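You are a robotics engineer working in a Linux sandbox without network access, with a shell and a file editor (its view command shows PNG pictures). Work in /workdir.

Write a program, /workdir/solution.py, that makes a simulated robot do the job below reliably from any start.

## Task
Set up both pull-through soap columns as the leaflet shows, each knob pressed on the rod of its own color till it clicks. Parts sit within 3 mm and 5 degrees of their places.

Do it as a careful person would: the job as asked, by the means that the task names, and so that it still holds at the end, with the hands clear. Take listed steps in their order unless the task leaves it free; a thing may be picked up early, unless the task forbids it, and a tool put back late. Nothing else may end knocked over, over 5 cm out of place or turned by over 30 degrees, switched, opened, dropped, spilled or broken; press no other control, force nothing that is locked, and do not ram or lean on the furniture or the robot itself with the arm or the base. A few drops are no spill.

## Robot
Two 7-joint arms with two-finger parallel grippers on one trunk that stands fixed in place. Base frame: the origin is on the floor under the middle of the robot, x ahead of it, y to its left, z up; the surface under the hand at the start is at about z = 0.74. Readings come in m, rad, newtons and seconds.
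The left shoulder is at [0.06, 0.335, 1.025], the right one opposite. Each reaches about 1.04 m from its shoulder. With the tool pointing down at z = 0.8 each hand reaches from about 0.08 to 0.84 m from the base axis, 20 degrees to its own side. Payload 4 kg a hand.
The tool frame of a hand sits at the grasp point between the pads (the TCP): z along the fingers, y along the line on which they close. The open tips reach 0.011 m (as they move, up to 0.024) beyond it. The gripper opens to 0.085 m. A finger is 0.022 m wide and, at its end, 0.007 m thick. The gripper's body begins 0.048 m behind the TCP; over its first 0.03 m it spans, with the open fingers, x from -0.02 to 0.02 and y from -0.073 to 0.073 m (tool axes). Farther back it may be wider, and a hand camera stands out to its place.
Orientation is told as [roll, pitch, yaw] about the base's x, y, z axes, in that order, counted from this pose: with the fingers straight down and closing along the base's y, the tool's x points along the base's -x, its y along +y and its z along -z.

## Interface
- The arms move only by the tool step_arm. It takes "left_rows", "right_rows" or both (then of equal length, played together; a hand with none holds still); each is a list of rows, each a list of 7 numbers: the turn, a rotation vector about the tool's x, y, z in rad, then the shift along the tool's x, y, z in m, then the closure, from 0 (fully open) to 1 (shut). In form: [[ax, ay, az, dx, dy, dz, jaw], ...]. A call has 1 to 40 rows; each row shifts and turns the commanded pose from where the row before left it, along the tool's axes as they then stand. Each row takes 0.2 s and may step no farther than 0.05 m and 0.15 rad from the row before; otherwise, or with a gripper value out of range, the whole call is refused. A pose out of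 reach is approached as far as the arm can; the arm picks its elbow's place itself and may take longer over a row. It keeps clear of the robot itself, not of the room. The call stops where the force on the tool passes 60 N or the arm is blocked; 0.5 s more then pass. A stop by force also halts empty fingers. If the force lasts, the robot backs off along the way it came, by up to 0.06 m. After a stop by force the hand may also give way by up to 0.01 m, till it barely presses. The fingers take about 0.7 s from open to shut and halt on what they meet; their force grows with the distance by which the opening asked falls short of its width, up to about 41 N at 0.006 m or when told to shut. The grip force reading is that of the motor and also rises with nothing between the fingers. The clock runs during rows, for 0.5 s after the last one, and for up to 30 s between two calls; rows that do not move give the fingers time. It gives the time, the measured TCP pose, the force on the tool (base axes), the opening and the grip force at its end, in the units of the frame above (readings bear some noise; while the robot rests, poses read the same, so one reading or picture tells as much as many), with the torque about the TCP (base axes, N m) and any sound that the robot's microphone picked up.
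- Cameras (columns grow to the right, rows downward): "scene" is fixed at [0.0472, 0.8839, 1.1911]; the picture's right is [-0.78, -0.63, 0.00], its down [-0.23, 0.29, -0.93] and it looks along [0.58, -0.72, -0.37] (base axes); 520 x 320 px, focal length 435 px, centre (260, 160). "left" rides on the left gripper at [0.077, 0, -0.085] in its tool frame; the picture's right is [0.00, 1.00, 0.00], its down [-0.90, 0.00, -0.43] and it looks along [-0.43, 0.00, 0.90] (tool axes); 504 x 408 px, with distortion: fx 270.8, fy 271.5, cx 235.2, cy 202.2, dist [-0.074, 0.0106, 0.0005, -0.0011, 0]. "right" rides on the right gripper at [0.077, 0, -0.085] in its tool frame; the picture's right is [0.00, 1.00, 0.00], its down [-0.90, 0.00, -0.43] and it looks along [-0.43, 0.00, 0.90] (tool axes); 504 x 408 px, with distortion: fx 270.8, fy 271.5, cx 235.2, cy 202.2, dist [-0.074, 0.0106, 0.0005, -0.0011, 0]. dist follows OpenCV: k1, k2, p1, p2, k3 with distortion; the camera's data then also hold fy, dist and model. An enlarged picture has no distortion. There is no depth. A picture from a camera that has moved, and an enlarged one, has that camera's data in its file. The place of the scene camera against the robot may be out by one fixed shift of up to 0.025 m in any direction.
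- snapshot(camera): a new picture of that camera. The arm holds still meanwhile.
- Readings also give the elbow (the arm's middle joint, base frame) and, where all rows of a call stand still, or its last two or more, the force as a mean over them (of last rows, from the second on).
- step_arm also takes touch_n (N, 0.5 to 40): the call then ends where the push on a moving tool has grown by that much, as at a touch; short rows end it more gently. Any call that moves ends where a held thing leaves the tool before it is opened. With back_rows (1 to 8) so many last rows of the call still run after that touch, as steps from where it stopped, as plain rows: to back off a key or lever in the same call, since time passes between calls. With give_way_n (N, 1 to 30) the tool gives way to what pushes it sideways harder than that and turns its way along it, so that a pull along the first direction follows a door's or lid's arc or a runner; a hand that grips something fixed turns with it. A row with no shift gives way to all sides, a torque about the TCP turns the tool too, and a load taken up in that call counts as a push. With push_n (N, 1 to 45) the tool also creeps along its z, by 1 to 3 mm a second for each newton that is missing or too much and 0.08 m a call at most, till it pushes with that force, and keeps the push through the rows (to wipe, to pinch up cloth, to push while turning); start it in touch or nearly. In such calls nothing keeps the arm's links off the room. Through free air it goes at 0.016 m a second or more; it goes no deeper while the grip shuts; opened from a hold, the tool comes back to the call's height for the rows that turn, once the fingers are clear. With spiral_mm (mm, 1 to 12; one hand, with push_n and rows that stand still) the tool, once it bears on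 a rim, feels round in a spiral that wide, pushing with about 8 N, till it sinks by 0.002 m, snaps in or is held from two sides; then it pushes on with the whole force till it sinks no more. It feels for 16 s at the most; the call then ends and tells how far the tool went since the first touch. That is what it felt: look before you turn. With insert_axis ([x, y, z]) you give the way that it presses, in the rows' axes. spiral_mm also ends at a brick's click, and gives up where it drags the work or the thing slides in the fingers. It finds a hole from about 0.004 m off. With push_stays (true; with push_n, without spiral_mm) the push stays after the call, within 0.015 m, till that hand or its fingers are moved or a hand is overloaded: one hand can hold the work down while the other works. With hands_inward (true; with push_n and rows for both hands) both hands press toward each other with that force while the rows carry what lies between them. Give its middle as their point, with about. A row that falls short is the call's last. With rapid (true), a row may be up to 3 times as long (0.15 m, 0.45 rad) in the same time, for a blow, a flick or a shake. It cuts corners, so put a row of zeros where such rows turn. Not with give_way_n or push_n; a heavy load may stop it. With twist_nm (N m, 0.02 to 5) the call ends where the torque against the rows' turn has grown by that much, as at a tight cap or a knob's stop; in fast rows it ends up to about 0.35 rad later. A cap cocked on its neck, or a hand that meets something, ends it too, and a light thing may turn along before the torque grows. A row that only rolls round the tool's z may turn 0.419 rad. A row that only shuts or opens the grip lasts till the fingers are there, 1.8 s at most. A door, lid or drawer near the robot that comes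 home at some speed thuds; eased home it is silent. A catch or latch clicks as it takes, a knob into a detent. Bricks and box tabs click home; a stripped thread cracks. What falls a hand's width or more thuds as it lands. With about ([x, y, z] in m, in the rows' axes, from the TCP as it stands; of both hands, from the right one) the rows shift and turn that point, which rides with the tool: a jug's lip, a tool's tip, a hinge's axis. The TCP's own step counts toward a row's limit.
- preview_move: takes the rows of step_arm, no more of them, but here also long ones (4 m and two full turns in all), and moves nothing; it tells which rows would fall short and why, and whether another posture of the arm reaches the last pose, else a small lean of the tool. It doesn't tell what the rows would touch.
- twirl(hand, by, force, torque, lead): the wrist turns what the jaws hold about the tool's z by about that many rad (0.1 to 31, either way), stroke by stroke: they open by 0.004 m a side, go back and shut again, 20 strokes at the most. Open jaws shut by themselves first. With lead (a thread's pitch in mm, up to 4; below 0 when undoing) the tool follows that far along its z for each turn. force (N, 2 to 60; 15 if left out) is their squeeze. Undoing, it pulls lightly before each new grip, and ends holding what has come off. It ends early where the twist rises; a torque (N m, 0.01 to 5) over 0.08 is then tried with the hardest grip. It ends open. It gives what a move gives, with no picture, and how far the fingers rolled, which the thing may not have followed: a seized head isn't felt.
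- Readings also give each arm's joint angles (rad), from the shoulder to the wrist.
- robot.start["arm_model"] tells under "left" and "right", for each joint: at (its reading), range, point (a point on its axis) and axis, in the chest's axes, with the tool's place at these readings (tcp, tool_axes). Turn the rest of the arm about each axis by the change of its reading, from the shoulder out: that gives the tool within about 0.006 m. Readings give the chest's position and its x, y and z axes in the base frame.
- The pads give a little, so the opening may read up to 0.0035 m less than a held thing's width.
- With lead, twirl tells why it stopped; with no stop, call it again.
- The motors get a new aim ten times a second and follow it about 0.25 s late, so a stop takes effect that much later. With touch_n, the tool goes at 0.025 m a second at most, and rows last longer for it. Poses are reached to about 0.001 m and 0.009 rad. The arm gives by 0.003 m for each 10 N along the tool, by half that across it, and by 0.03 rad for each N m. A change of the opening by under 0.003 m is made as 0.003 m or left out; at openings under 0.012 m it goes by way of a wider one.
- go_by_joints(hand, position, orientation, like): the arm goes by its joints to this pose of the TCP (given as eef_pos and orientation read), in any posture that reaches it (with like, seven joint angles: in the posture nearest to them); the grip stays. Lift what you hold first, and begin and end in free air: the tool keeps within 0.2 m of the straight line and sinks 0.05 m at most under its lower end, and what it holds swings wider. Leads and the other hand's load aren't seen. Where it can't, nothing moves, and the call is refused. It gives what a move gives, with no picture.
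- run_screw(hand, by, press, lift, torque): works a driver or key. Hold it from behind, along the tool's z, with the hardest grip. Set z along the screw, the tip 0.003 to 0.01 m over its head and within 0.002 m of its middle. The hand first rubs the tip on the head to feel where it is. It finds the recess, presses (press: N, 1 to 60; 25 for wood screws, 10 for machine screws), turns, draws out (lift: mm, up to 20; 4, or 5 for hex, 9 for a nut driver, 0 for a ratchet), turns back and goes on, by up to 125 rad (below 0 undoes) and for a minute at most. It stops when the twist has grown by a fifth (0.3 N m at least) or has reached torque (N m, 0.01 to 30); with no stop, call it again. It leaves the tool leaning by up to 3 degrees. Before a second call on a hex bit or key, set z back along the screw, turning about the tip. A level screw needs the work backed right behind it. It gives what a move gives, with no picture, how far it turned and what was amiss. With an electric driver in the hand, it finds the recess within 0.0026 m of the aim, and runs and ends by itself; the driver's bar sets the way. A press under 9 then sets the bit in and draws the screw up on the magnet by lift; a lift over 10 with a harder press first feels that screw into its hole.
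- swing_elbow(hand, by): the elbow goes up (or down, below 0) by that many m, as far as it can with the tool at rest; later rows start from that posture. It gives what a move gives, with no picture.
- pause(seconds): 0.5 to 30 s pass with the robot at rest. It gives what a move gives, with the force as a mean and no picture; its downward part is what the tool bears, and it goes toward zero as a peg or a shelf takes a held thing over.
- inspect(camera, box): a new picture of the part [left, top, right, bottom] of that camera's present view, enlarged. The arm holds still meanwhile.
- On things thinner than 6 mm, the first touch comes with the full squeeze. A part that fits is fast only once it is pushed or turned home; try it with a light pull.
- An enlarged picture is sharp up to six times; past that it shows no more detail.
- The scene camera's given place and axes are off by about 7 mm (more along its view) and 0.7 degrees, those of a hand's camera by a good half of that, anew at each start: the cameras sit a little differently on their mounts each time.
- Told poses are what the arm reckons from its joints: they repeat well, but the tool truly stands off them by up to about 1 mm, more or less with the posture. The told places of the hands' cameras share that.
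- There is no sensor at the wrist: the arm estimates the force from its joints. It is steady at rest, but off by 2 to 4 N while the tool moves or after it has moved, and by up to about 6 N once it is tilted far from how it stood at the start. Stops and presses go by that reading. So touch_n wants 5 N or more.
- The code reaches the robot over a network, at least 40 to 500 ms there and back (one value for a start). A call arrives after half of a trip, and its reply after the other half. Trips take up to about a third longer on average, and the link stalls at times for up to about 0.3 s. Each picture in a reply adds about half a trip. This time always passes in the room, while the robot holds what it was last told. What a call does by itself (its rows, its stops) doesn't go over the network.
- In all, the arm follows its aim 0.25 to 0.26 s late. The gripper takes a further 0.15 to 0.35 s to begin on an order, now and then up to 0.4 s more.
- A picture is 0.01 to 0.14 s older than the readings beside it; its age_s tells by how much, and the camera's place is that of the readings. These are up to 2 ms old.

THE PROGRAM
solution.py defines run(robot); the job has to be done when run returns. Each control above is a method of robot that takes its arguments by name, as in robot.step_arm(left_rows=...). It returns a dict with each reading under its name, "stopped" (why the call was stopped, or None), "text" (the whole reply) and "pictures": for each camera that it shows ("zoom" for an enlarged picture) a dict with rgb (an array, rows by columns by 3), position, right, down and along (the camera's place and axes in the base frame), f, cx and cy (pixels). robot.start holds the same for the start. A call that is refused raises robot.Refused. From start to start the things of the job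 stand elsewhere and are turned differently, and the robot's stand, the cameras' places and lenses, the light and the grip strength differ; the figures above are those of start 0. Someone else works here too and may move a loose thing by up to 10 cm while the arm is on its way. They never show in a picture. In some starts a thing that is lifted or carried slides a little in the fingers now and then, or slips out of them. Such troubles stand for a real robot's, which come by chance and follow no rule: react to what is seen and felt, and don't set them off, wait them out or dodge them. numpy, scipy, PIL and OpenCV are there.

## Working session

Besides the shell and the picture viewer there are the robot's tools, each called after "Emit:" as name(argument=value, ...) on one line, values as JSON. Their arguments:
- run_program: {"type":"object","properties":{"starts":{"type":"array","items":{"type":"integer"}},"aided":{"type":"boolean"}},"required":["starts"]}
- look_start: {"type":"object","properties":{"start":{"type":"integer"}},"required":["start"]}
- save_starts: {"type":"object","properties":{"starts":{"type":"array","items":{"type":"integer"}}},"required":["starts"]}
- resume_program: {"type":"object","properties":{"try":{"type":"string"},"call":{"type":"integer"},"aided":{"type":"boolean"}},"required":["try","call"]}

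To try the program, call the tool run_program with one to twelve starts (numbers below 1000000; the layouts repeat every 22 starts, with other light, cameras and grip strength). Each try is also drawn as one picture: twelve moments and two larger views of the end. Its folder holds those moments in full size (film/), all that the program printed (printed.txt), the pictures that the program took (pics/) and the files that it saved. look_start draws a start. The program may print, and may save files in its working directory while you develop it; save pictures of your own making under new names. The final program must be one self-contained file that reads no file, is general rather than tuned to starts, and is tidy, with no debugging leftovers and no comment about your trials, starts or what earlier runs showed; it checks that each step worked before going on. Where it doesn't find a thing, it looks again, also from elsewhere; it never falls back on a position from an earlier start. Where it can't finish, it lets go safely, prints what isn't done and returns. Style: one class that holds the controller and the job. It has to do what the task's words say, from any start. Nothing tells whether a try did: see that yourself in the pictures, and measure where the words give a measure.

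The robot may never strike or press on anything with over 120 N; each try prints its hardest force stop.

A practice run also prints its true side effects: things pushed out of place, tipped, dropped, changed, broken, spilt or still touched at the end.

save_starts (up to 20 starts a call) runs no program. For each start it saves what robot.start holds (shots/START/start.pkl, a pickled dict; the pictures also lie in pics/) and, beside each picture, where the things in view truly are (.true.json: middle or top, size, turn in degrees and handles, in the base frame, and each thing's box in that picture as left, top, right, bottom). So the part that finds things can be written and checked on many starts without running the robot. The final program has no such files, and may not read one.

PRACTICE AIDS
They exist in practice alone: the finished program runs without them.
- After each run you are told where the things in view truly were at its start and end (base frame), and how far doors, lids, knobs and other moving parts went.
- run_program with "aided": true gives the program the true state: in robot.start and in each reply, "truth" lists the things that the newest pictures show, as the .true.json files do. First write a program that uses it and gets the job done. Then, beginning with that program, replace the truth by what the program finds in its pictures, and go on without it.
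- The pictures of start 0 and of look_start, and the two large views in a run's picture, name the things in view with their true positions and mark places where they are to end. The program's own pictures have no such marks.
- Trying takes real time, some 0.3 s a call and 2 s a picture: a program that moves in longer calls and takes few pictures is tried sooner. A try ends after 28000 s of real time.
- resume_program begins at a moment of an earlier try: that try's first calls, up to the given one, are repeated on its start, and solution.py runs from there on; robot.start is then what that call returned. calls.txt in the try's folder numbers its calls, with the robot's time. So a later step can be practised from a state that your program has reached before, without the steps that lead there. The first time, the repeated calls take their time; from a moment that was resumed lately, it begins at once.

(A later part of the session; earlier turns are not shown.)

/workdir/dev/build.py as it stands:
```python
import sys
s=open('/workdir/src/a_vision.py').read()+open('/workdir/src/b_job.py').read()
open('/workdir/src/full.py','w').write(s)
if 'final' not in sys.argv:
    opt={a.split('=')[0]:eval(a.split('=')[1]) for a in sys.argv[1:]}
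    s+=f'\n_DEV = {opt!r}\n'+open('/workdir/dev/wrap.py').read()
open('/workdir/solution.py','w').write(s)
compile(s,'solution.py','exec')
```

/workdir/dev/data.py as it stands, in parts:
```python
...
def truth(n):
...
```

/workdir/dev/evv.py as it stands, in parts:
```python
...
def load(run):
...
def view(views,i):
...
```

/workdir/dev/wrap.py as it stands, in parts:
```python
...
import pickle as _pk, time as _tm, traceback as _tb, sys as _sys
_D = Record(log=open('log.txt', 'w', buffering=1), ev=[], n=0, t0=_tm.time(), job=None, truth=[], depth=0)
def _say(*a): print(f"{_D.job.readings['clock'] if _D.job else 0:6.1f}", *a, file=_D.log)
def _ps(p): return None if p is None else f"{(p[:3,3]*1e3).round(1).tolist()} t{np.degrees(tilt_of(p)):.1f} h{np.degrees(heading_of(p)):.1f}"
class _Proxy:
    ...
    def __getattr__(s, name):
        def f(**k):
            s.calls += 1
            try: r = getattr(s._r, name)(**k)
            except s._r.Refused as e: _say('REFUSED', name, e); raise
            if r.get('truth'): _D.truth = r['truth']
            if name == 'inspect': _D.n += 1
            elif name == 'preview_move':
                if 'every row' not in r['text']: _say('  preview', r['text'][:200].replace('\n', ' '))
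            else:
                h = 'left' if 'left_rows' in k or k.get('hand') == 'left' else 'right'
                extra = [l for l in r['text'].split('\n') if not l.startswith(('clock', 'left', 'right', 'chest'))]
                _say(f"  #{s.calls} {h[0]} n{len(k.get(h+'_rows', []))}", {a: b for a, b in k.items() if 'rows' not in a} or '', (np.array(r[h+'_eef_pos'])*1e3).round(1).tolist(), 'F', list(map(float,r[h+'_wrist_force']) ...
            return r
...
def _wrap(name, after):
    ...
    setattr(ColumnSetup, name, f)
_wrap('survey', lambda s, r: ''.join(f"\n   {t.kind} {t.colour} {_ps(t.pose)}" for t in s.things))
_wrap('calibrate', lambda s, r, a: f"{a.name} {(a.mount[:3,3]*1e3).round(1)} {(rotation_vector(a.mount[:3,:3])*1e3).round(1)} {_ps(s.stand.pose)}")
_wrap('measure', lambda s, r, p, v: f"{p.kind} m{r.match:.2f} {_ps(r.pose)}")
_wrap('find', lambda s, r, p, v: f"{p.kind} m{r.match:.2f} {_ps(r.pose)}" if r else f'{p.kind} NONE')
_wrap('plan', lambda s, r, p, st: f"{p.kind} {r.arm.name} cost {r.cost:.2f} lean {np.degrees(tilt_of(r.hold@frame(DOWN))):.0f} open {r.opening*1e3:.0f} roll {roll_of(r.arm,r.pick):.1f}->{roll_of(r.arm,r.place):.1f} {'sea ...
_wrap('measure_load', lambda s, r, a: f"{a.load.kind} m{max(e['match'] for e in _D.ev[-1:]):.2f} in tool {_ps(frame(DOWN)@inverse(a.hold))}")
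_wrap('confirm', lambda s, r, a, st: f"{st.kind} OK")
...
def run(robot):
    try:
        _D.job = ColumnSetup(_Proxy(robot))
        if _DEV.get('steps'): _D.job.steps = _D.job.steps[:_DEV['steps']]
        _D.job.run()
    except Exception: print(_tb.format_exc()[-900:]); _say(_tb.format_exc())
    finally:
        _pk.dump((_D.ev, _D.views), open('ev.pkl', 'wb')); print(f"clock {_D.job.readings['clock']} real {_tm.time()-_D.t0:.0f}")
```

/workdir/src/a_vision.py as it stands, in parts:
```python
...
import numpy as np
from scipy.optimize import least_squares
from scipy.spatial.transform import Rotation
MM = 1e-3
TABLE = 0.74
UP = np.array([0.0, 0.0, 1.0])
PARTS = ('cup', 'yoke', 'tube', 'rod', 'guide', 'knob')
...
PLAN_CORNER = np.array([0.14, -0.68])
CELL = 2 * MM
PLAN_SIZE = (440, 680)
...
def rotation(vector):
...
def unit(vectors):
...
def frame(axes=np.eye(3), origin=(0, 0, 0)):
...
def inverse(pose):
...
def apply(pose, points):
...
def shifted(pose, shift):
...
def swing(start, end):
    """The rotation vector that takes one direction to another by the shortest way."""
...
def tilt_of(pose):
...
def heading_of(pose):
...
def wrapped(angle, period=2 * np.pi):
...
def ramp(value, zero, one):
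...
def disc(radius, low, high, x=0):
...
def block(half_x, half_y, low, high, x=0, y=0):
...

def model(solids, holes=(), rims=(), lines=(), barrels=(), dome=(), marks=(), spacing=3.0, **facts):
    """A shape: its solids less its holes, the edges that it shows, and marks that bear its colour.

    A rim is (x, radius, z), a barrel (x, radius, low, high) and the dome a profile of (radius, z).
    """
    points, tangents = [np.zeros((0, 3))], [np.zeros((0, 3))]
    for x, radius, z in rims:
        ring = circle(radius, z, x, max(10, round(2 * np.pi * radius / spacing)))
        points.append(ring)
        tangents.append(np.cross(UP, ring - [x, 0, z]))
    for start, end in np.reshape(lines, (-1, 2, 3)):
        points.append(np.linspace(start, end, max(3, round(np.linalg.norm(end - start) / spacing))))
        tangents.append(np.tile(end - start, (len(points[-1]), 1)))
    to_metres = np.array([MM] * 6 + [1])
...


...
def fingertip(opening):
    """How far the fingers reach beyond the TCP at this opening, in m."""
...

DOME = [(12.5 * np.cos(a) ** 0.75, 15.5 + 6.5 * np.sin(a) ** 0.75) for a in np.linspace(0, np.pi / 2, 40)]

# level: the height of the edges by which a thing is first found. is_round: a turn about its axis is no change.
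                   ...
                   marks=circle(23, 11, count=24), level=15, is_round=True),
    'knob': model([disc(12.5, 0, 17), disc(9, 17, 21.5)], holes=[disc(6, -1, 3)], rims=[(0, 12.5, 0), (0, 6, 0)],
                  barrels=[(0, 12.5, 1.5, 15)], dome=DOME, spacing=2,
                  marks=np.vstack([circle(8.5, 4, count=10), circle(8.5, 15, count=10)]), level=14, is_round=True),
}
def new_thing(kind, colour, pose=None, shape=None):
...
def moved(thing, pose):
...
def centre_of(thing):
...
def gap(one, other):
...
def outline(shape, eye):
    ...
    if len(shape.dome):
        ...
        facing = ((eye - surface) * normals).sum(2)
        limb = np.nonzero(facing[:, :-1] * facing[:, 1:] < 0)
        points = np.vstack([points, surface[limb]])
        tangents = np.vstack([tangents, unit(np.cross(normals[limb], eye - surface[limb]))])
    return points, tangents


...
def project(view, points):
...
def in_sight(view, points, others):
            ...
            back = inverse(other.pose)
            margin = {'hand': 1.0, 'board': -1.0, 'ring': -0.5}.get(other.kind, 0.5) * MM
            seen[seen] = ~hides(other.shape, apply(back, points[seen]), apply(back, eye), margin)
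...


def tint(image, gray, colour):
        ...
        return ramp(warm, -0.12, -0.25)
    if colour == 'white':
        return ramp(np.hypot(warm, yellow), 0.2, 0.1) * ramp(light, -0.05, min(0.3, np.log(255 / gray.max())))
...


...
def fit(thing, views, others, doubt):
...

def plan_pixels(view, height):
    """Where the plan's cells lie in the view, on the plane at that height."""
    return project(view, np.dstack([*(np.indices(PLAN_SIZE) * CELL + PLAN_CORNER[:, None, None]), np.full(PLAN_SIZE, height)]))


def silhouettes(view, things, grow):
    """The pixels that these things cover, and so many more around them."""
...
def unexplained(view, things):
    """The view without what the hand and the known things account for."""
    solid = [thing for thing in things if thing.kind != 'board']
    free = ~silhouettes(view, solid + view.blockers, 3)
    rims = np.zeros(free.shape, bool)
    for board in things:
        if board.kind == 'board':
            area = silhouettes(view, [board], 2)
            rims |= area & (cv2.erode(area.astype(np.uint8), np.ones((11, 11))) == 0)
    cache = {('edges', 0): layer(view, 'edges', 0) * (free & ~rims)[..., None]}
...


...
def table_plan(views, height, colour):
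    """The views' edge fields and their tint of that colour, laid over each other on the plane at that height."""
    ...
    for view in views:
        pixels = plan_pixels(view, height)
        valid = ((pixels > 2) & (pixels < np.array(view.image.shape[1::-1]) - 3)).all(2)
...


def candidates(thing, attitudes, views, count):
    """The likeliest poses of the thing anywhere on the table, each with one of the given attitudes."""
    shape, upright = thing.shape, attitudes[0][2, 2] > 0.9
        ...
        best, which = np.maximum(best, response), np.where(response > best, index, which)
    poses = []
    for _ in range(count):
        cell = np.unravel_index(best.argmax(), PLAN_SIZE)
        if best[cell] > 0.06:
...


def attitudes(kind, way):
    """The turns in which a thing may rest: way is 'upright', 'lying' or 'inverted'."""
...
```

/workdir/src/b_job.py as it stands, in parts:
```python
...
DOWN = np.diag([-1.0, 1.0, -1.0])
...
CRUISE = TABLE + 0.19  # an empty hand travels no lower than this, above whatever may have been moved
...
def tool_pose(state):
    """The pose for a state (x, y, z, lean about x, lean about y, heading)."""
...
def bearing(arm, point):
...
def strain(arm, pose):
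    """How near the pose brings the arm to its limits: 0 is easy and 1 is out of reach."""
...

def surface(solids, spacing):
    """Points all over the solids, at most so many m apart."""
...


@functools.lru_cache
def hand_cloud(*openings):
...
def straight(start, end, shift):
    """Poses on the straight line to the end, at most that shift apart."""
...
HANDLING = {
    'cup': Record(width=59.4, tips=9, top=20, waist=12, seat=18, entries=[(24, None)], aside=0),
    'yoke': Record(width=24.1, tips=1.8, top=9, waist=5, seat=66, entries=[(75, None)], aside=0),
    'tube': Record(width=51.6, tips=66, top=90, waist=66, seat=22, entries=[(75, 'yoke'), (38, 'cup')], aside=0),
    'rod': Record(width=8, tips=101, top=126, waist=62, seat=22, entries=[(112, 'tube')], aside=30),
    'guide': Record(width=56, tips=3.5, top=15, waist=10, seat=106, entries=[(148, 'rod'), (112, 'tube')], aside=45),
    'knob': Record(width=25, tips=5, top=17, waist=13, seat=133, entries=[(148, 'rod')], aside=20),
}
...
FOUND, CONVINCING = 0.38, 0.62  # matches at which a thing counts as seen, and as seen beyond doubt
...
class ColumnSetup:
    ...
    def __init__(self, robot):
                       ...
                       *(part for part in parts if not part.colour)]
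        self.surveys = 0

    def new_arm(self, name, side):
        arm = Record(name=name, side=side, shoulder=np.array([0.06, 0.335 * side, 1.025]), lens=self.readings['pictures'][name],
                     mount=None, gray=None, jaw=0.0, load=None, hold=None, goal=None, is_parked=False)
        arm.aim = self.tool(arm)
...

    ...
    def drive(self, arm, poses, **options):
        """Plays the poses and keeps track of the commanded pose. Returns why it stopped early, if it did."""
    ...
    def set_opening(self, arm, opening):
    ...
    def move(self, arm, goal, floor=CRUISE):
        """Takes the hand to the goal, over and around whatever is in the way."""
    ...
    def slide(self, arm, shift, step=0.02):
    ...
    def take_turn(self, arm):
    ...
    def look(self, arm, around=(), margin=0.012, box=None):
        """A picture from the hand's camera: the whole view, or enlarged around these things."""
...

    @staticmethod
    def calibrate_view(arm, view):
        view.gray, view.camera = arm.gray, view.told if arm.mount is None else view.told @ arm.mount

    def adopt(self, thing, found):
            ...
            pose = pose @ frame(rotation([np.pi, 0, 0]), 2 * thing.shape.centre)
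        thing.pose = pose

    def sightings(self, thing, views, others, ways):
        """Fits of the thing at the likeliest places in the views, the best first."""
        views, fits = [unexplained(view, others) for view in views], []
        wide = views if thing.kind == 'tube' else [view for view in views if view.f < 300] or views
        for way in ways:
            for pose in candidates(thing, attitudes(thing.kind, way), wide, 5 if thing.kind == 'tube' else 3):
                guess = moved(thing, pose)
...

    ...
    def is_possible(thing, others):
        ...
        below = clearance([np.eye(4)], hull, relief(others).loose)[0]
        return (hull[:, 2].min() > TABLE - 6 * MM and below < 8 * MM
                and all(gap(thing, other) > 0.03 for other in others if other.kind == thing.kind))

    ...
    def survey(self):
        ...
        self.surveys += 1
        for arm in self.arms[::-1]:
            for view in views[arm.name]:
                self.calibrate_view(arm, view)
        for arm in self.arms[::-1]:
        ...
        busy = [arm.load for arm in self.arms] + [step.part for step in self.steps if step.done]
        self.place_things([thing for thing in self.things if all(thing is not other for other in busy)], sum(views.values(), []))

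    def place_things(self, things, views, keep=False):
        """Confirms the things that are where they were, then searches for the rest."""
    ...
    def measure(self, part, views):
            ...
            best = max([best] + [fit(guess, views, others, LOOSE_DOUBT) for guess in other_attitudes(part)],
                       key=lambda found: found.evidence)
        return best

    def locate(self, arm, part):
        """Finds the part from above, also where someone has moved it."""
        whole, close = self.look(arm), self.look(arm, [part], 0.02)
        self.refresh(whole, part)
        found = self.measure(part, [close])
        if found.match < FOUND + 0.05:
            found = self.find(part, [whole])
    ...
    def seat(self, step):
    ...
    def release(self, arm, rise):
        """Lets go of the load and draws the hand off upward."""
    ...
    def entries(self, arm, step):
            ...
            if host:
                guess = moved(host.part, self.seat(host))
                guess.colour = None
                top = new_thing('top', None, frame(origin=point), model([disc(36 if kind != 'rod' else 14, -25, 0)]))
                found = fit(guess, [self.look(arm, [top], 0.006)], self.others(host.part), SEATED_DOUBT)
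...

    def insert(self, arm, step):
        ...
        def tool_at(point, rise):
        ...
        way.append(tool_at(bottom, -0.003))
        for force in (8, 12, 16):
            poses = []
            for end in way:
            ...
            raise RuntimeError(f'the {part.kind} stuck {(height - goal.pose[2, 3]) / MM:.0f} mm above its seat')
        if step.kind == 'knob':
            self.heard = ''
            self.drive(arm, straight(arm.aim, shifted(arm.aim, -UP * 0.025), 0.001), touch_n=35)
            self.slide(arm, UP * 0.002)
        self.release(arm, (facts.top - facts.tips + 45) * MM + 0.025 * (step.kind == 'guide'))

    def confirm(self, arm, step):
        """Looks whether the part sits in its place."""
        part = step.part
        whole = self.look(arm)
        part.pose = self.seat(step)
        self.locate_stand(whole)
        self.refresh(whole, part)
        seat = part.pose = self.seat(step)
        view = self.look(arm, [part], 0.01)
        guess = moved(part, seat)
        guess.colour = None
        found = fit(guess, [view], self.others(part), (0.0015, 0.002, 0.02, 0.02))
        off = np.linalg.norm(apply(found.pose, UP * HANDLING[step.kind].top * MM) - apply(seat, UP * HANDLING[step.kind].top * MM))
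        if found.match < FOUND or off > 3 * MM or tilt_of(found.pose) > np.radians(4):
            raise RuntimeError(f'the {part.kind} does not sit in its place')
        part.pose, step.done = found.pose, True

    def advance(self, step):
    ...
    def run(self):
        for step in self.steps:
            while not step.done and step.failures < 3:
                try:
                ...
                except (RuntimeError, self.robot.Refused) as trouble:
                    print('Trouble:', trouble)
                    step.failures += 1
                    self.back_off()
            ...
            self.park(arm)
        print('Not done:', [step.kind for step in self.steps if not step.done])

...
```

View /workdir/dev/m.png

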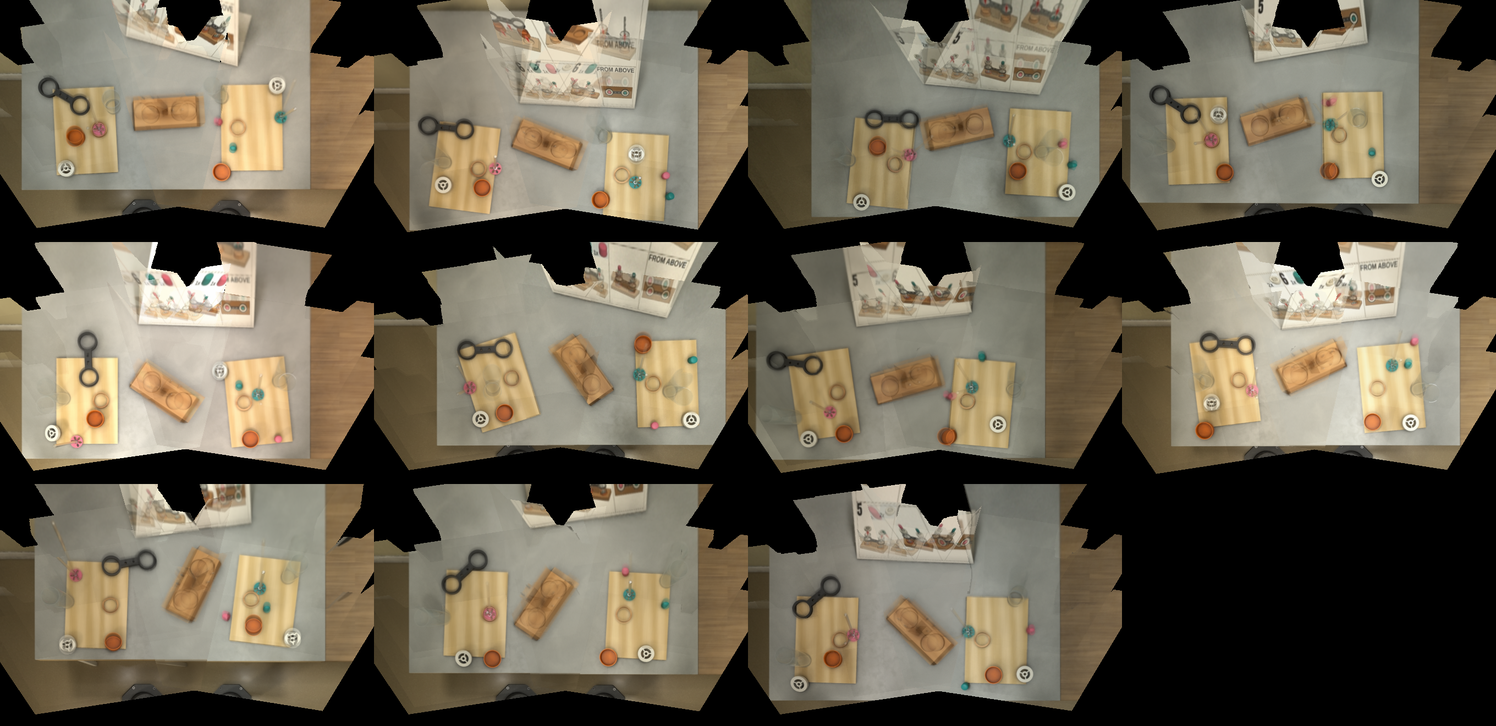

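```bash
cd /workdir && cp -r src dev/src_v1 && python - <<'E'
def sub(s,a,b,n=1):
    assert s.count(a)>=1,a
    assert n==0 or s.count(a)==n,(a,s.count(a))
    return s.replace(a,b)
s=open('src/a_vision.py').read()
s=sub(s,"from scipy.optimize import least_squares","from scipy.optimize import least_squares, linprog")
s=sub(s,"""DOME = [(12.5 * np.cos(a) ** 0.75, 15.5 + 6.5 * np.sin(a) ** 0.75) for a in np.linspace(0, np.pi / 2, 40)]
""","""def polyline(*points):
    \"\"\"Points about half a unit apart on the lines through these.\"\"\"
    return np.vstack([np.linspace(a, b, round(2 * np.linalg.norm(np.subtract(a, b))), False) for a, b in zip(points, points[1:])])

""")
s=sub(s,"""    'knob': model([disc(12.5, 0, 17), disc(9, 17, 21.5)], holes=[disc(6, -1, 3)], rims=[(0, 12.5, 0), (0, 6, 0)],
                  barrels=[(0, 12.5, 1.5, 15)], dome=DOME, spacing=2,
""","""    'rod top': model([disc(4, 100, 124.6)], rims=[(0, 2.7, 126), (0, 4, 124.6)], barrels=[(0, 4, 102, 124)],
                     spacing=1, level=126, is_round=True),
    'knob': model([disc(11.6, 0, 2), disc(12.5, 2, 17.3), disc(9.5, 17.3, 21)], holes=[disc(6, -1, 3)],
                  rims=[(0, 11.6, 0), (0, 6, 0)], spacing=2,
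                  dome=polyline((11.6, 0), (12.5, 2), (12.5, 16.6), (11.8, 18.4), (10.1, 20), (5.5, 21.5), (0, 22)),
""")
s=sub(s,"""        limb = np.nonzero(facing[:, :-1] * facing[:, 1:] < 0)
        points = np.vstack([points, surface[limb]])
        tangents = np.vstack([tangents, unit(np.cross(normals[limb], eye - surface[limb]))])
""","""        for here, there in ((np.s_[:, :-1], np.s_[:, 1:]), (np.s_[:, ::4], np.s_[np.arange(-1, 47), ::4])):
            limb = facing[here] * facing[there] < 0
            share = (facing[here][limb] / (facing[here] - facing[there])[limb])[:, None]
            place, normal = ((1 - share) * grid[here][limb] + share * grid[there][limb] for grid in (surface, normals))
            points, tangents = np.vstack([points, place]), np.vstack([tangents, unit(np.cross(normal, eye - place))])
""")
s=sub(s,"""    if colour == 'white':""","""    if colour == 'gray':
        return ramp(np.hypot(warm, yellow), 0.12, 0.07) * ramp(abs(light), 0.7, 0.5)
    if colour == 'white':""")
s=sub(s,"{'hand': 1.0, 'board': -1.0, 'ring': -0.5}","{'hand': 1.0, 'table': -3.0, 'board': -1.0, 'ring': -0.5}")
s=sub(s,"""    solid = [thing for thing in things if thing.kind != 'board']
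""","""    solid = [thing for thing in things if thing.kind not in ('table', 'board')]
""")
s=sub(s,"""    for board in things:
        if board.kind == 'board':
            area = silhouettes(view, [board], 2)
""","""    for flat in things:
        if flat.kind in ('table', 'board'):
            area = silhouettes(view, [flat], 2)
""")
s=sub(s,'''def candidates(thing, attitudes, views, count):
''','''def table_top(views):
    """The table as a thing: the rectangle around all the gray that the views show."""
    bare = (table_plan([unexplained(view, []) for view in views], TABLE, 'gray')[2] > 0.35).astype(np.uint8)
    _, labels, sizes, _ = cv2.connectedComponentsWithStats(cv2.morphologyEx(bare, cv2.MORPH_OPEN, np.ones((9, 9))))
    cells = np.argwhere((labels > 0) & (sizes[labels, cv2.CC_STAT_AREA] > 5000)).astype(np.float32)
    middle, size, angle = cv2.minAreaRect(cells)
    pose = frame(rotation(UP * np.radians(angle)), [*(PLAN_CORNER + np.array(middle) * CELL), TABLE])
    return new_thing('table', 'gray', pose, model([block(*np.array(size) * CELL / MM / 2, -1, 0)]))


def lies_over(flat, points):
    """Which of the points lie over the table or the board."""
    return (abs(apply(inverse(flat.pose), points)[..., :2]) < flat.shape.solids[0, 2:4]).all(-1)


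def settled(thing, boards):
    """The standing thing as it would rest there: on the table, on a board or across a board's edge."""
    axes = rotation(swing(thing.pose[:3, 2], UP)) @ thing.pose[:3, :3]
    foot, centre = surface(thing.shape.solids, 1.5 * MM) @ axes.T, centre_of(thing)
    foot = foot[foot[:, 2] < 7 * MM]
    floor = TABLE + 6 * MM * sum((lies_over(board, centre + foot) for board in boards), np.zeros(len(foot)))
    *slope, height = linprog(UP, -np.c_[foot[:, :2], np.ones(len(foot))], foot[:, 2] - floor, bounds=(None, None)).x
    axes = rotation(swing(UP, unit(UP - [*slope, 0]))) @ axes
    origin = centre - axes @ thing.shape.centre
    return moved(thing, frame(axes, [*origin[:2], height + (origin - centre)[:2] @ slope]))


def candidates(thing, attitudes, views, table, count):
''')
s=sub(s,'''def plan_pixels(view, height):
    """Where the plan's cells lie in the view, on the plane at that height."""
    return project(view, np.dstack([*(np.indices(PLAN_SIZE) * CELL + PLAN_CORNER[:, None, None]), np.full(PLAN_SIZE, height)]))
''','''def plan_points(height):
    return np.dstack([*(np.indices(PLAN_SIZE) * CELL + PLAN_CORNER[:, None, None]), np.full(PLAN_SIZE, height)])
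''')
s=sub(s,"pixels = plan_pixels(view, height)","pixels = project(view, plan_points(height))")
s=sub(s,"""    poses = []
    for _ in range(count):
""","""    poses, best = [], best * lies_over(table, plan_points(TABLE))
    for _ in range(count):
""")
b=open('src/b_job.py').read()
i=b.index('def surface(solids'); j=b.index('@functools.lru_cache')
surf=b[i:j]; b=b[:i]+b[j:]
s=sub(s,"def model(solids",surf+"def model(solids")
open('src/a_vision.py','w').write(s)

b=sub(b,"seat=18, entries=[(24, None)]","seat=17, entries=[(24, None)]")
b=sub(b,"seat=22, entries=[(75, 'yoke'), (38, 'cup')]","seat=21, entries=[(75, 'yoke'), (37, 'cup')]")
b=sub(b,"seat=22, entries=[(112, 'tube')]","seat=21, entries=[(111, 'tube')]")
b=sub(b,"seat=106, entries=[(148, 'rod'), (112, 'tube')]","seat=105, entries=[(147, 'rod'), (111, 'tube')]")
b=sub(b,"seat=133, entries=[(148, 'rod')]","seat=137, entries=[(147, 'rod')]")
b=sub(b,"""        self.surveys = 0

""","""        self.table, self.surveys = None, 0

""")
b=sub(b,"hold=None, goal=None, is_parked","hold=None, goal=None, heading=0.0, is_parked")
b=sub(b,"""        views, fits = [unexplained(view, others) for view in views], []""","""        views, fits = [unexplained(view, [self.table, *others]) for view in views], []""")
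b=sub(b,"attitudes(thing.kind, way), wide, 5","attitudes(thing.kind, way), wide, self.table, 5")
b=sub(b,"""    @staticmethod
    def is_possible(thing, others):""","""    def is_possible(self, thing, others):""")
b=sub(b,"""        return (hull[:, 2].min() > TABLE - 6 * MM and below < 8 * MM
""","""        return (hull[:, 2].min() > TABLE - 6 * MM and below < 8 * MM and lies_over(self.table, centre_of(thing))
""")
b=sub(b,"""        for arm in self.arms[::-1]:
            if arm.mount is None:
                self.place_things(""","""        self.table = table_top(sum(views.values(), []))
        for arm in self.arms[::-1]:
            if arm.mount is None:
                self.place_things(""")
b=sub(b,"""        self.place_things([thing for thing in self.things if all(thing is not other for other in busy)], sum(views.values(), []))
""","""        things, views = [thing for thing in self.things if all(thing is not other for other in busy)], sum(views.values(), [])
        self.table, checked = table_top(views), []
        for _ in range(3):
            self.place_things(things, views)
            things = [thing for thing in things if thing.kind in PARTS and (thing.pose is None or thing.match < CONVINCING - 0.1)]
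            unsure = [thing for thing in things if thing.pose is not None and all(gap(thing, other) > 0.02 for other in checked)]
            if not unsure:
                break
            for thing in unsure:
                checked.append(moved(thing, thing.pose))
                views += self.look_down_on(centre_of(thing))

    def look_down_on(self, point):
        \"\"\"Pictures of the place from straight above, by the nearer hand.\"\"\"
        arm = self.arms[int(point[1] < 0)]
        spot = new_thing('spot', None, frame(origin=point), model([disc(45, -20, 45)]))
        for share in (0, 0.15, 0.3):
            place = [*(point[:2] + share * (np.array([0.45, 0.2 * arm.side]) - point[:2])), CRUISE + 0.02]
            pose = tool_pose([*place, 0, 0, bearing(arm, place) + 0.6 * arm.side])
            if strain(arm, pose) < 0.9:
                self.take_turn(arm)
                self.move(arm, pose)
                return [self.look(arm, [spot])]
        return []
""")
b=sub(b,"""        thing.pose = pose

    def sightings""","""        thing.pose, thing.match = pose, found.match

    def sightings""")
b=sub(b,"""                       key=lambda found: found.evidence)
        return best

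    def locate(""","""                       key=lambda found: found.evidence)
        if tilt_of(best.pose) < 0.7:
            rest = settled(best, [other for other in others if other.kind == 'board'])
            rest = fit(rest, views, others, (0.002, 0.001, 0.004 + 0.1 * tilt_of(rest.pose), 0.03))
            if rest.match > best.match - 0.08:
                return rest
        return best

    def locate(""")
b=sub(b,"""                guess = moved(host.part, self.seat(host))
                guess.colour = None
""","""                guess = new_thing('rod top' if kind == 'rod' else kind, None, self.seat(host))
""")
b=sub(b,"""        for force in (8, 12, 16):
""","""        self.heard = ''
        for force in (8, 12, 16):
""")
b=sub(b,"""        if step.kind == 'knob':
            self.heard = ''
            self.drive(arm, straight(arm.aim, shifted(arm.aim, -UP * 0.025), 0.001), touch_n=35)
            self.slide(arm, UP * 0.002)
        self.release(arm, (facts.top - facts.tips + 45) * MM + 0.025 * (step.kind == 'guide'))
""","""        if step.kind == 'knob':
            for force in (15, 25):
                if not self.has_clicked():
                    self.drive(arm, straight(arm.aim, shifted(tool_at(bottom, 0), -UP * force * 0.4 * MM), 0.001), touch_n=force)
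            self.slide(arm, UP * 0.002)
        self.release(arm, (facts.top - facts.tips + 45) * MM + 0.025 * (step.kind == 'guide'))
        if step.kind == 'knob' and not self.has_clicked():
            self.press(arm, shifted(part.pose, UP * 0.022)[:3, 3])

    def has_clicked(self):
        return 'snap' in self.heard or 'click' in self.heard

    def press(self, arm, point):
        \"\"\"Presses down on that point with the shut fingers.\"\"\"
        self.set_opening(arm, 0)
        touch = frame(arm.aim[:3, :3], point - arm.aim[:3, 2] * fingertip(0))
        self.drive(arm, straight(arm.aim, shifted(touch, UP * 0.03), 0.01))
        self.drive(arm, straight(arm.aim, shifted(touch, UP * 0.012), 0.005))
        self.drive(arm, straight(arm.aim, shifted(touch, -UP * 0.022), 0.001), touch_n=38)
        self.slide(arm, UP * 0.045, 0.01)
        self.set_opening(arm, 0.04)
        self.drive(arm, [arm.aim])
""")
b=sub(b,"""        if found.match < FOUND or off > 3 * MM or tilt_of(found.pose) > np.radians(4):
""","""        if found.match < FOUND or off > 4.5 * MM or tilt_of(found.pose) > np.radians(5):
""")
b=sub(b,"step.failures < 3","step.failures < 4")
b=sub(b,"        print('Not done:', [step.kind for step in self.steps if not step.done])","        print('Not done:', ' '.join(step.kind for step in self.steps if not step.done))")
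b=sub(b,"                    print('Trouble:', trouble)\n","")
open('src/b_job.py','w').write(b)
w=open('dev/wrap.py').read()
w=sub(w,"            if r.get('truth'): _D.truth = r['truth']\n","""            if r.get('truth'):
                _D.truth = r['truth']
                for t in _D.truth:
                    old = _D.seen.setdefault(t['name'], []); c = np.array([*t['centre'], t.get('tilt', 0) / 1000])
                    if not any(np.linalg.norm(c - o) < 0.004 for o in old) and not any(a.load and a.load.kind in t['name'] for a in (_D.job.arms if _D.job else [])):
                        if _D.job.surveys and _D.job.arms[0].mount is not None: _say('  TRUTH', t['name'], t['centre'], t.get('tilt'))
                        old.append(c)
""")
w=sub(w,"truth=[], depth=0","truth=[], seen={}, depth=0")
w=sub(w,"""_wrap('measure', lambda s, r, p, v: f"{p.kind} m{r.match:.2f} {_ps(r.pose)}")""","""def _err(t):
    c = [q for q in _D.truth if t.kind in q['name'] and 'board' not in q['name'] and not (t.kind == 'rod' and 'guide' in q['name'])]
    if not c: return ''
    q = min(c, key=lambda q: np.linalg.norm(centre_of(t) - q['centre']))
    return f" ERR {((centre_of(t) - q['centre']) * 1e3).round().astype(int).tolist()} tilt {q.get('tilt')}"
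_wrap('measure', lambda s, r, p, v: f"{p.kind} m{r.match:.2f} {_ps(r.pose)}" + _err(r))""")
w=sub(w,"""{_ps(frame(DOWN)@inverse(a.hold))}")""","""{_ps(frame(DOWN)@inverse(a.hold))}" + _err(a.load))""")
w=sub(w,"""f"\\n   {t.kind} {t.colour} {_ps(t.pose)}" for""","""f"\\n   {t.kind} {t.colour} m{t.match:.2f} {_ps(t.pose)}" for""")
w=sub(w,"""print(f"clock {_D.job.readings['clock']} real {_tm.time()-_D.t0:.0f}")""","""_say(f"END real {_tm.time()-_D.t0:.0f}")""")
open('dev/wrap.py','w').write(w)
E
python dev/build.py && cat > dev/t8.py <<'E'
import sys,time,pickle; sys.path[:0]=['dev','src']
import full as V
from full import *
from data import truth
for n in range(22):
    W,views=pickle.load(open(f'/tmp/w{n}.pkl','rb'))
    for v in views: v.image=v.image.astype(np.float32)
    t0=time.time(); t=table_top(views); h=apply(t.pose,t.shape.hull)
    boards=[w for w in W if w.kind=='board']; msg=''
    t1=time.time()
    for w in W:
        if w.kind in PARTS:
            q=min((q for q in truth(n) if w.kind in q['name']),key=lambda q:np.linalg.norm(centre_of(w)-q['centre']),default=None)
            if q and np.linalg.norm(centre_of(w)-q['centre'])<.006 and q.get('tilt',0)<45:
                r=settled(moved(new_thing(w.kind,None),w.pose),boards); a=np.degrees(tilt_of(r.pose))
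                if a>1 or q.get('tilt',0)>1: msg+=f" {w.kind}{a:.0f}/{q.get('tilt')}/{(centre_of(r)[2]-q['centre'][2])*1e3:.0f}"
    print(n,h.min(0)[:2].round(2),h.max(0)[:2].round(2),f'{np.degrees(wrapped(heading_of(t.pose),np.pi/2)):.0f} {t1-t0:.1f}s {time.time()-t1:.1f}s',msg)
E
OMP_NUM_THREADS=1 python dev/t8.py
```

```text
0 [ 0.33 -0.45] [1.02 0.6 ] 0 0.7s 0.1s  cup9/10/0 knob17/24/-0
1 [ 0.28 -0.55] [1.02 0.5 ] 0 0.7s 0.2s  guide11/12/-0 tube9/14/-1
2 [ 0.18 -0.5 ] [1.02 0.55] 0 0.7s 0.1s  cup9/10/-0 knob0/28/-5 tube9/9/1
3 [ 0.3  -0.55] [1.02 0.5 ] 0 0.8s 0.2s  cup10/11/0 cup10/11/0
4 [ 0.23 -0.6 ] [1.02 0.45] 0 0.7s 0.2s  yoke8/8/-0 knob18/21/1 tube8/11/0
5 [ 0.28 -0.55] [1.02 0.5 ] 0 0.7s 0.1s  yoke3/3/0 guide11/12/-0 knob16/22/-1
6 [ 0.28 -0.4 ] [1.02 0.65] 0 0.8s 0.2s  guide12/13/0
7 [ 0.27 -0.5 ] [1.02 0.55] 0 0.8s 0.2s  cup9/10/6 yoke6/0/4 guide19/12/4 guide0/12/-5
8 [ 0.23 -0.45] [1.02 0.6 ] 0 1.1s 0.3s  guide10/12/-0 guide12/14/0
9 [ 0.28 -0.5 ] [1.02 0.55] 0 0.7s 0.2s 
10 [ 0.28 -0.6 ] [1.02 0.45] 0 0.7s 0.2s 
11 [ 0.33 -0.55] [1.02 0.5 ] 0 0.7s 0.1s  cup9/11/0
12 [ 0.23 -0.4 ] [1.02 0.65] 0 1.0s 0.2s  knob16/24/-1 tube9/14/-0
13 [ 0.28 -0.5 ] [1.02 0.55] 0 0.8s 0.2s 
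14 [ 0.28 -0.55] [1.02 0.5 ] 0 0.8s 0.2s  cup9/9/1
15 [ 0.32 -0.5 ] [1.02 0.55] 0 0.7s 0.1s  yoke3/3/-0 guide0/15/1 tube9/13/-0
16 [ 0.38 -0.5 ] [1.02 0.55] 0 0.7s 0.1s  yoke3/4/0
17 [ 0.23 -0.6 ] [1.02 0.45] 0 1.0s 0.1s  cup8/9/0 guide14/11/2 knob16/21/0
18 [ 0.33 -0.5 ] [1.02 0.55] 0 0.6s 0.1s  cup11/12/-0 cup9/10/-0 tube9/13/1
19 [ 0.19 -0.61] [1.02 0.44] 0 0.7s 0.1s 
20 [ 0.23 -0.46] [1.02 0.6 ] 0 0.9s 0.1s  guide12/14/1 knob17/22/-1 knob9/18/-1
21 [ 0.23 -0.55] [1.02 0.5 ] 0 0.6s 0.1s 
```

```bash
cd /workdir && python - <<'E'
s=open('src/a_vision.py').read()
i=s.index("    foot, centre = surface(thing.shape.solids, 1.5"); j=s.index("def candidates(")
s=s[:i]+'''    foot, origin = surface(thing.shape.solids, MM) @ axes.T, thing.pose[:3, 3]
    foot = foot[foot[:, 2] < 7 * MM]
    floor = TABLE + 6 * MM * sum((lies_over(board, origin + foot) for board in boards), np.zeros(len(foot)))
    *slope, height = linprog([*(centre_of(thing) - origin)[:2], 1], -np.c_[foot[:, :2], np.ones(len(foot))],
                             foot[:, 2] - floor, bounds=(None, None)).x
    return moved(thing, frame(rotation(swing(UP, unit(UP - [*slope, 0]))) @ axes, [*origin[:2], height]))


'''+s[j:]
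open('src/a_vision.py','w').write(s)
E
python dev/build.py && OMP_NUM_THREADS=1 python dev/t8.py | cut -d's' -f3- | tr '\n' '|'; OMP_NUM_THREADS=1 python - <<'E'
import sys; sys.path[:0]=['src','dev']
import evv,numpy as np,full as V
from full import *
ev,vs=evv.load('010_start0')
for i in (260,276,293,297,335,373,294,246,254):
    e=ev[i]; v=evv.view(vs,e['views'][0]); t=evv.thing(e['start']); o=[evv.thing(x) for x in e['others']]
    if t.kind=='rod': t=new_thing('rod top',None,t.pose)
    r=fit(t,[v],o,e['doubt']); print(i,e['who'],t.kind,f"{e['match']:.2f}->{r.match:.2f}",(e['pose'][:3,3]*1e3).round(1),(r.pose[:3,3]*1e3).round(1),np.degrees([tilt_of(e['pose']),tilt_of(r.pose)]).round(1))
E
OMP_NUM_THREADS=1 python dev/mock.py 0
```

```text
  cup10/10/0 knob20/24/-1|  guide11/12/-0 tube11/14/-1|  cup9/10/-0 knob0/28/-4 tube11/9/1|  cup11/11/0 cup10/11/0|  yoke8/8/-0 knob16/21/-1 tube11/11/0|  yoke3/3/0 guide11/12/-0 knob19/22/-1|  guide12/13/0|  cup9/10/6 yoke6/0/4 guide21/12/4 guide0/12/-4|  guide11/12/-0 guide12/14/0| | |  cup10/11/0|  knob16/24/-2 tube14/14/-0| |  cup9/9/1|  yoke3/3/-0 guide0/15/0 tube13/13/-0|  yoke4/4/0|  cup8/9/0 guide15/11/2 knob17/21/-0|  cup11/12/-0 cup10/10/-0 tube12/13/1| |  guide13/14/1 knob19/22/-1 knob15/18/-1| |260 refresh knob 0.67->0.65 [ 572.6 -114.2  744. ] [ 570.8 -113.5  745.3] [15.4 17.6]
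276 refresh knob 0.59->0.74 [ 567.1 -119.1  747.5] [ 573.  -122.6  743.9] [10.3 23. ]
293 measure_load knob 0.94->0.96 [619.8  -7.5 902.5] [617.9  -5.4 906. ] [2.1 2.7]
297 confirm knob 0.87->0.90 [607.4   9.6 875.8] [606.3  11.2 877.2] [3.3 1.8]
335 confirm knob 0.74->0.92 [608.4   9.3 875. ] [606.8   7.4 877.7] [0.5 1.2]
373 confirm knob 0.85->0.90 [606.3   8.4 877.2] [605.4   7.4 878. ] [3.3 1.2]
294 entries rod top 0.51->0.82 [604.9   9.5 761.8] [605.4   9.2 761.2] [0.1 0.2]
246 entries rod top 0.78->0.79 [600.3 136.3 762.2] [600.1 136.  761.5] [0.1 0.2]
254 entries rod top 0.84->0.66 [604.5   9.4 761.9] [604.4   9.7 761.5] [0.1 0.2]
Not done: 
0 cR0/0.1 cL0/0.0 yL0/0.7 tL0/0.0 tR0/0.0 rR0/0.3 rL0/0.1 gL0/0.6 gR0/1.0 kR0/0.6 kR12/1.5 sim 273 cpu 19 reach 0.707
```

Emit:
run_program(starts=[1,2,3,4,5,6,7,8,9,10], aided=true)

```text
start 1: the program ran to its end; ended at 692 s after 346 calls; force stops 0; side effects: none; picture: runs/011_start1/film.png
truly, at the start (base frame, m): column stand middle [0.562, -0.046, 0.777], turned 152.0 degrees; double ring yoke middle [0.603, 0.255, 0.75], turned -91.0 degrees; end cup middle [0.42, 0.227, 0.756], turned 1.0 degrees; column tube middle [0.452, 0.36, 0.791], turned -179.0 degrees; pink disc rod middle [0.342, 0.196, 0.809], turned -43.0 degrees; spoked rod guide middle [0.365, 0.308, 0.753], turned 168.0 degrees; end cup middle [0.408, -0.214, 0.756], turned 116.0 degrees; column tube middle [0.579, -0.199, 0.79], turned -175.0 degrees; teal disc rod middle [0.455, -0.312, 0.809], turned 173.0 degrees; spoked rod guide middle [0.365, -0.439, 0.752], turned 49.0 degrees; pink knob middle [0.629, -0.318, 0.757], turned 77.0 degrees; teal knob middle [0.643, -0.232, 0.757], turned 178.0 degrees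; left column parts board middle [0.491, 0.258, 0.746], turned -91.0 degrees; right column parts board middle [0.49, -0.32, 0.746], turned -90.0 degrees
truly, at the end (base frame, m): column stand middle [0.562, -0.046, 0.777], turned 152.0 degrees; double ring yoke middle [0.562, -0.046, 0.81], turned -27.0 degrees; end cup middle [0.505, -0.016, 0.767], turned 23.0 degrees; column tube middle [0.504, -0.016, 0.806], turned -179.0 degrees; pink disc rod middle [0.505, -0.016, 0.824], turned -43.0 degrees; spoked rod guide middle [0.505, -0.016, 0.852], turned -161.0 degrees; end cup middle [0.619, -0.075, 0.767], turned 116.0 degrees; column tube middle [0.619, -0.076, 0.806], turned -176.0 degrees; teal disc rod middle [0.619, -0.076, 0.824], turned 173.0 degrees; spoked rod guide middle [0.62, -0.076, 0.852], turned 49.0 degrees; pink knob middle [0.505, -0.016, 0.888], turned 76.0 degrees; teal knob middle [0.619, -0.076, 0.888], turned 177.0 degrees; right column parts board middle [0.49, -0.32, 0.746], turned -90.0 degrees; left column parts board middle [0.491, 0.258, 0.746], turned -91.0 degrees
Not done:

start 2: the program ran to its end; ended at 159 s after 101 calls; force stops 0; side effects: pt cap0 is still touched; picture: runs/011_start2/film.png
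truly, at the start (base frame, m): column stand middle [0.489, 0.049, 0.777], turned 68.0 degrees; double ring yoke middle [0.551, 0.411, 0.75], turned -97.0 degrees; end cup middle [0.334, 0.282, 0.756], turned 80.0 degrees; column tube middle [0.428, 0.417, 0.791], turned 30.0 degrees; pink disc rod middle [0.404, 0.238, 0.809], turned 147.0 degrees; spoked rod guide middle [0.344, 0.417, 0.753], turned -86.0 degrees; end cup middle [0.292, -0.15, 0.755], turned 103.0 degrees; column tube middle [0.522, -0.158, 0.788], turned 69.0 degrees; teal disc rod middle [0.353, -0.27, 0.809], turned -51.0 degrees; spoked rod guide middle [0.454, -0.274, 0.753], turned -93.0 degrees; pink knob middle [0.376, -0.375, 0.757], turned 57.0 degrees; teal knob middle [0.305, -0.391, 0.755], turned -118.0 degrees; right column parts board middle [0.376, -0.273, 0.746], turned -93.0 degrees; left column parts board middle [0.409, 0.347, 0.746], turned -97.0 degrees; column mould leaflet middle [0.727, -0.063, 0.873], turned -93.0 degrees
truly, at the end (base frame, m): column stand middle [0.489, 0.049, 0.777], turned 68.0 degrees; double ring yoke middle [0.551, 0.411, 0.75], turned -97.0 degrees; end cup middle [0.35, 0.45, 1.036], turned 38.0 degrees; column tube middle [0.428, 0.417, 0.791], turned 30.0 degrees; pink disc rod middle [0.404, 0.238, 0.809], turned 147.0 degrees; spoked rod guide middle [0.344, 0.417, 0.753], turned -86.0 degrees; end cup middle [0.466, -0.01, 0.767], turned 103.0 degrees; column tube middle [0.522, -0.158, 0.788], turned 69.0 degrees; teal disc rod middle [0.353, -0.27, 0.809], turned -51.0 degrees; spoked rod guide middle [0.454, -0.274, 0.753], turned -93.0 degrees; pink knob middle [0.376, -0.375, 0.757], turned 57.0 degrees; teal knob middle [0.305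, -0.391, 0.755], turned -118.0 degrees; left column parts board middle [0.409, 0.347, 0.746], turned -97.0 degrees; right column parts board middle [0.376, -0.273, 0.746], turned -93.0 degrees
Not done: cup yoke tube tube rod rod guide guide knob knob

start 3: the simulator could not run this start; take another

start 4: the simulator could not run this start; take another

start 5: the program ran to its end; ended at 719 s after 399 calls; force stops 0; side effects: none; picture: runs/011_start5/film.png
truly, at the start (base frame, m): column stand middle [0.571, -0.023, 0.777], turned 87.0 degrees; double ring yoke middle [0.65, 0.276, 0.75], turned 179.0 degrees; end cup middle [0.37, 0.255, 0.756], turned -180.0 degrees; column tube middle [0.337, 0.149, 0.789], turned 122.0 degrees; pink disc rod middle [0.496, 0.206, 0.809], turned -85.0 degrees; spoked rod guide middle [0.358, 0.35, 0.753], turned -58.0 degrees; end cup middle [0.638, -0.406, 0.756], turned -162.0 degrees; column tube middle [0.477, -0.416, 0.791], turned -81.0 degrees; teal disc rod middle [0.585, -0.225, 0.809], turned -110.0 degrees; spoked rod guide middle [0.379, -0.439, 0.752], turned -144.0 degrees; pink knob middle [0.507, -0.202, 0.755], turned -90.0 degrees; teal knob middle [0.548, -0.308, 0.757], turned -144.0 degrees; right column parts board middle [0.49, -0.32, 0.746], turned -90.0 degrees; left column parts board middle [0.492, 0.256, 0.746], turned -85.0 degrees
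truly, at the end (base frame, m): column stand middle [0.572, -0.023, 0.777], turned 87.0 degrees; double ring yoke middle [0.572, -0.022, 0.81], turned 87.0 degrees; end cup middle [0.576, 0.041, 0.767], turned -180.0 degrees; column tube middle [0.576, 0.042, 0.806], turned 121.0 degrees; pink disc rod middle [0.577, 0.041, 0.824], turned -86.0 degrees; spoked rod guide middle [0.577, 0.042, 0.852], turned -57.0 degrees; end cup middle [0.568, -0.086, 0.767], turned -162.0 degrees; column tube middle [0.568, -0.086, 0.806], turned -81.0 degrees; teal disc rod middle [0.569, -0.085, 0.824], turned -110.0 degrees; spoked rod guide middle [0.569, -0.085, 0.852], turned -97.0 degrees; pink knob middle [0.577, 0.041, 0.888], turned -95.0 degrees; teal knob middle [0.569, -0.085, 0.888], turned -144.0 degrees; right column parts board middle [0.49, -0.32, 0.746], turned -90.0 degrees; left column parts board middle [0.492, 0.256, 0.746], turned -85.0 degrees
Not done:

start 6: the simulator could not run this start; take another

start 7: the program ran to its end; ended at 640 s after 369 calls; force stops 0; side effects: none; picture: runs/011_start7/film.png
truly, at the start (base frame, m): column stand middle [0.539, 0.01, 0.777], turned 152.0 degrees; double ring yoke middle [0.598, 0.233, 0.75], turned -115.0 degrees; end cup middle [0.336, 0.339, 0.755], turned -38.0 degrees; column tube middle [0.524, 0.386, 0.791], turned -64.0 degrees; pink disc rod middle [0.487, 0.276, 0.809], turned -113.0 degrees; spoked rod guide middle [0.643, 0.394, 0.752], turned -113.0 degrees; end cup middle [0.574, -0.249, 0.756], turned -101.0 degrees; column tube middle [0.561, -0.326, 0.791], turned 85.0 degrees; teal disc rod middle [0.431, -0.353, 0.809], turned 55.0 degrees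; spoked rod guide middle [0.348, -0.357, 0.752], turned -22.0 degrees; pink knob middle [0.682, -0.315, 0.751], turned -112.0 degrees; teal knob middle [0.502, -0.163, 0.757], turned -108.0 degrees; left column parts board middle [0.507, 0.322, 0.746], turned -113.0 degrees; right column parts board middle [0.514, -0.267, 0.746], turned -90.0 degrees; column mould leaflet middle [0.912, -0.019, 0.873], turned -82.0 degrees
truly, at the end (base frame, m): column stand middle [0.539, 0.01, 0.777], turned 152.0 degrees; double ring yoke middle [0.539, 0.01, 0.81], turned -27.0 degrees; end cup middle [0.483, 0.039, 0.767], turned -38.0 degrees; column tube middle [0.482, 0.039, 0.806], turned -63.0 degrees; pink disc rod middle [0.482, 0.038, 0.824], turned -107.0 degrees; spoked rod guide middle [0.483, 0.038, 0.852], turned -114.0 degrees; end cup middle [0.597, -0.019, 0.767], turned -39.0 degrees; column tube middle [0.597, -0.019, 0.806], turned 85.0 degrees; teal disc rod middle [0.598, -0.018, 0.824], turned 55.0 degrees; spoked rod guide middle [0.597, -0.018, 0.852], turned -22.0 degrees; pink knob middle [0.682, -0.315, 0.751], turned -112.0 degrees; teal knob middle [0.598, -0.018, 0.888], turned -110.0 degrees; left column parts board middle [0.507, 0.322, 0.746], turned -113.0 degrees; right column parts board middle [0.514, -0.267, 0.746], turned -90.0 degrees
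Not done: knob

start 8: the program ran to its end; ended at 572 s after 343 calls; force stops 0; side effects: none; picture: runs/011_start8/film.png
truly, at the start (base frame, m): column stand middle [0.469, 0.08, 0.777], turned 56.0 degrees; double ring yoke middle [0.587, 0.354, 0.75], turned 2.0 degrees; end cup middle [0.372, 0.327, 0.756], turned 121.0 degrees; column tube middle [0.45, 0.443, 0.791], turned -20.0 degrees; pink disc rod middle [0.293, 0.396, 0.809], turned -99.0 degrees; spoked rod guide middle [0.323, 0.476, 0.752], turned 131.0 degrees; end cup middle [0.302, -0.232, 0.756], turned 18.0 degrees; column tube middle [0.511, -0.334, 0.791], turned -93.0 degrees; teal disc rod middle [0.461, -0.259, 0.809], turned -29.0 degrees; spoked rod guide middle [0.543, -0.127, 0.752], turned -90.0 degrees; pink knob middle [0.303, -0.329, 0.757], turned 175.0 degrees; teal knob middle [0.492, -0.193, 0.757], turned -178.0 degrees; right column parts board middle [0.436, -0.259, 0.746], turned -84.0 degrees; left column parts board middle [0.44, 0.36, 0.746], turned -90.0 degrees; column mould leaflet middle [0.807, -0.037, 0.873], turned -92.0 degrees
truly, at the end (base frame, m): column stand middle [0.469, 0.08, 0.777], turned 56.0 degrees; double ring yoke middle [0.469, 0.079, 0.81], turned 56.0 degrees; end cup middle [0.505, 0.132, 0.767], turned 121.0 degrees; column tube middle [0.408, 0.194, 0.766], turned 166.0 degrees; pink disc rod middle [0.293, 0.396, 0.809], turned -99.0 degrees; spoked rod guide middle [0.323, 0.476, 0.752], turned 131.0 degrees; end cup middle [0.434, 0.026, 0.767], turned 33.0 degrees; teal disc rod middle [0.461, -0.259, 0.809], turned -29.0 degrees; spoked rod guide middle [0.543, -0.127, 0.752], turned -90.0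 degrees; pink knob middle [0.303, -0.329, 0.757], turned 175.0 degrees; teal knob middle [0.492, -0.193, 0.757], turned -178.0 degrees; left column parts board middle [0.44, 0.36, 0.746], turned -90.0 degrees; right column parts board middle [0.436, -0.259, 0.746], turned -84.0 degrees
Not done: tube rod rod guide guide knob knob

start 9: the simulator could not run this start; take another

start 10: the simulator could not run this start; take another
```

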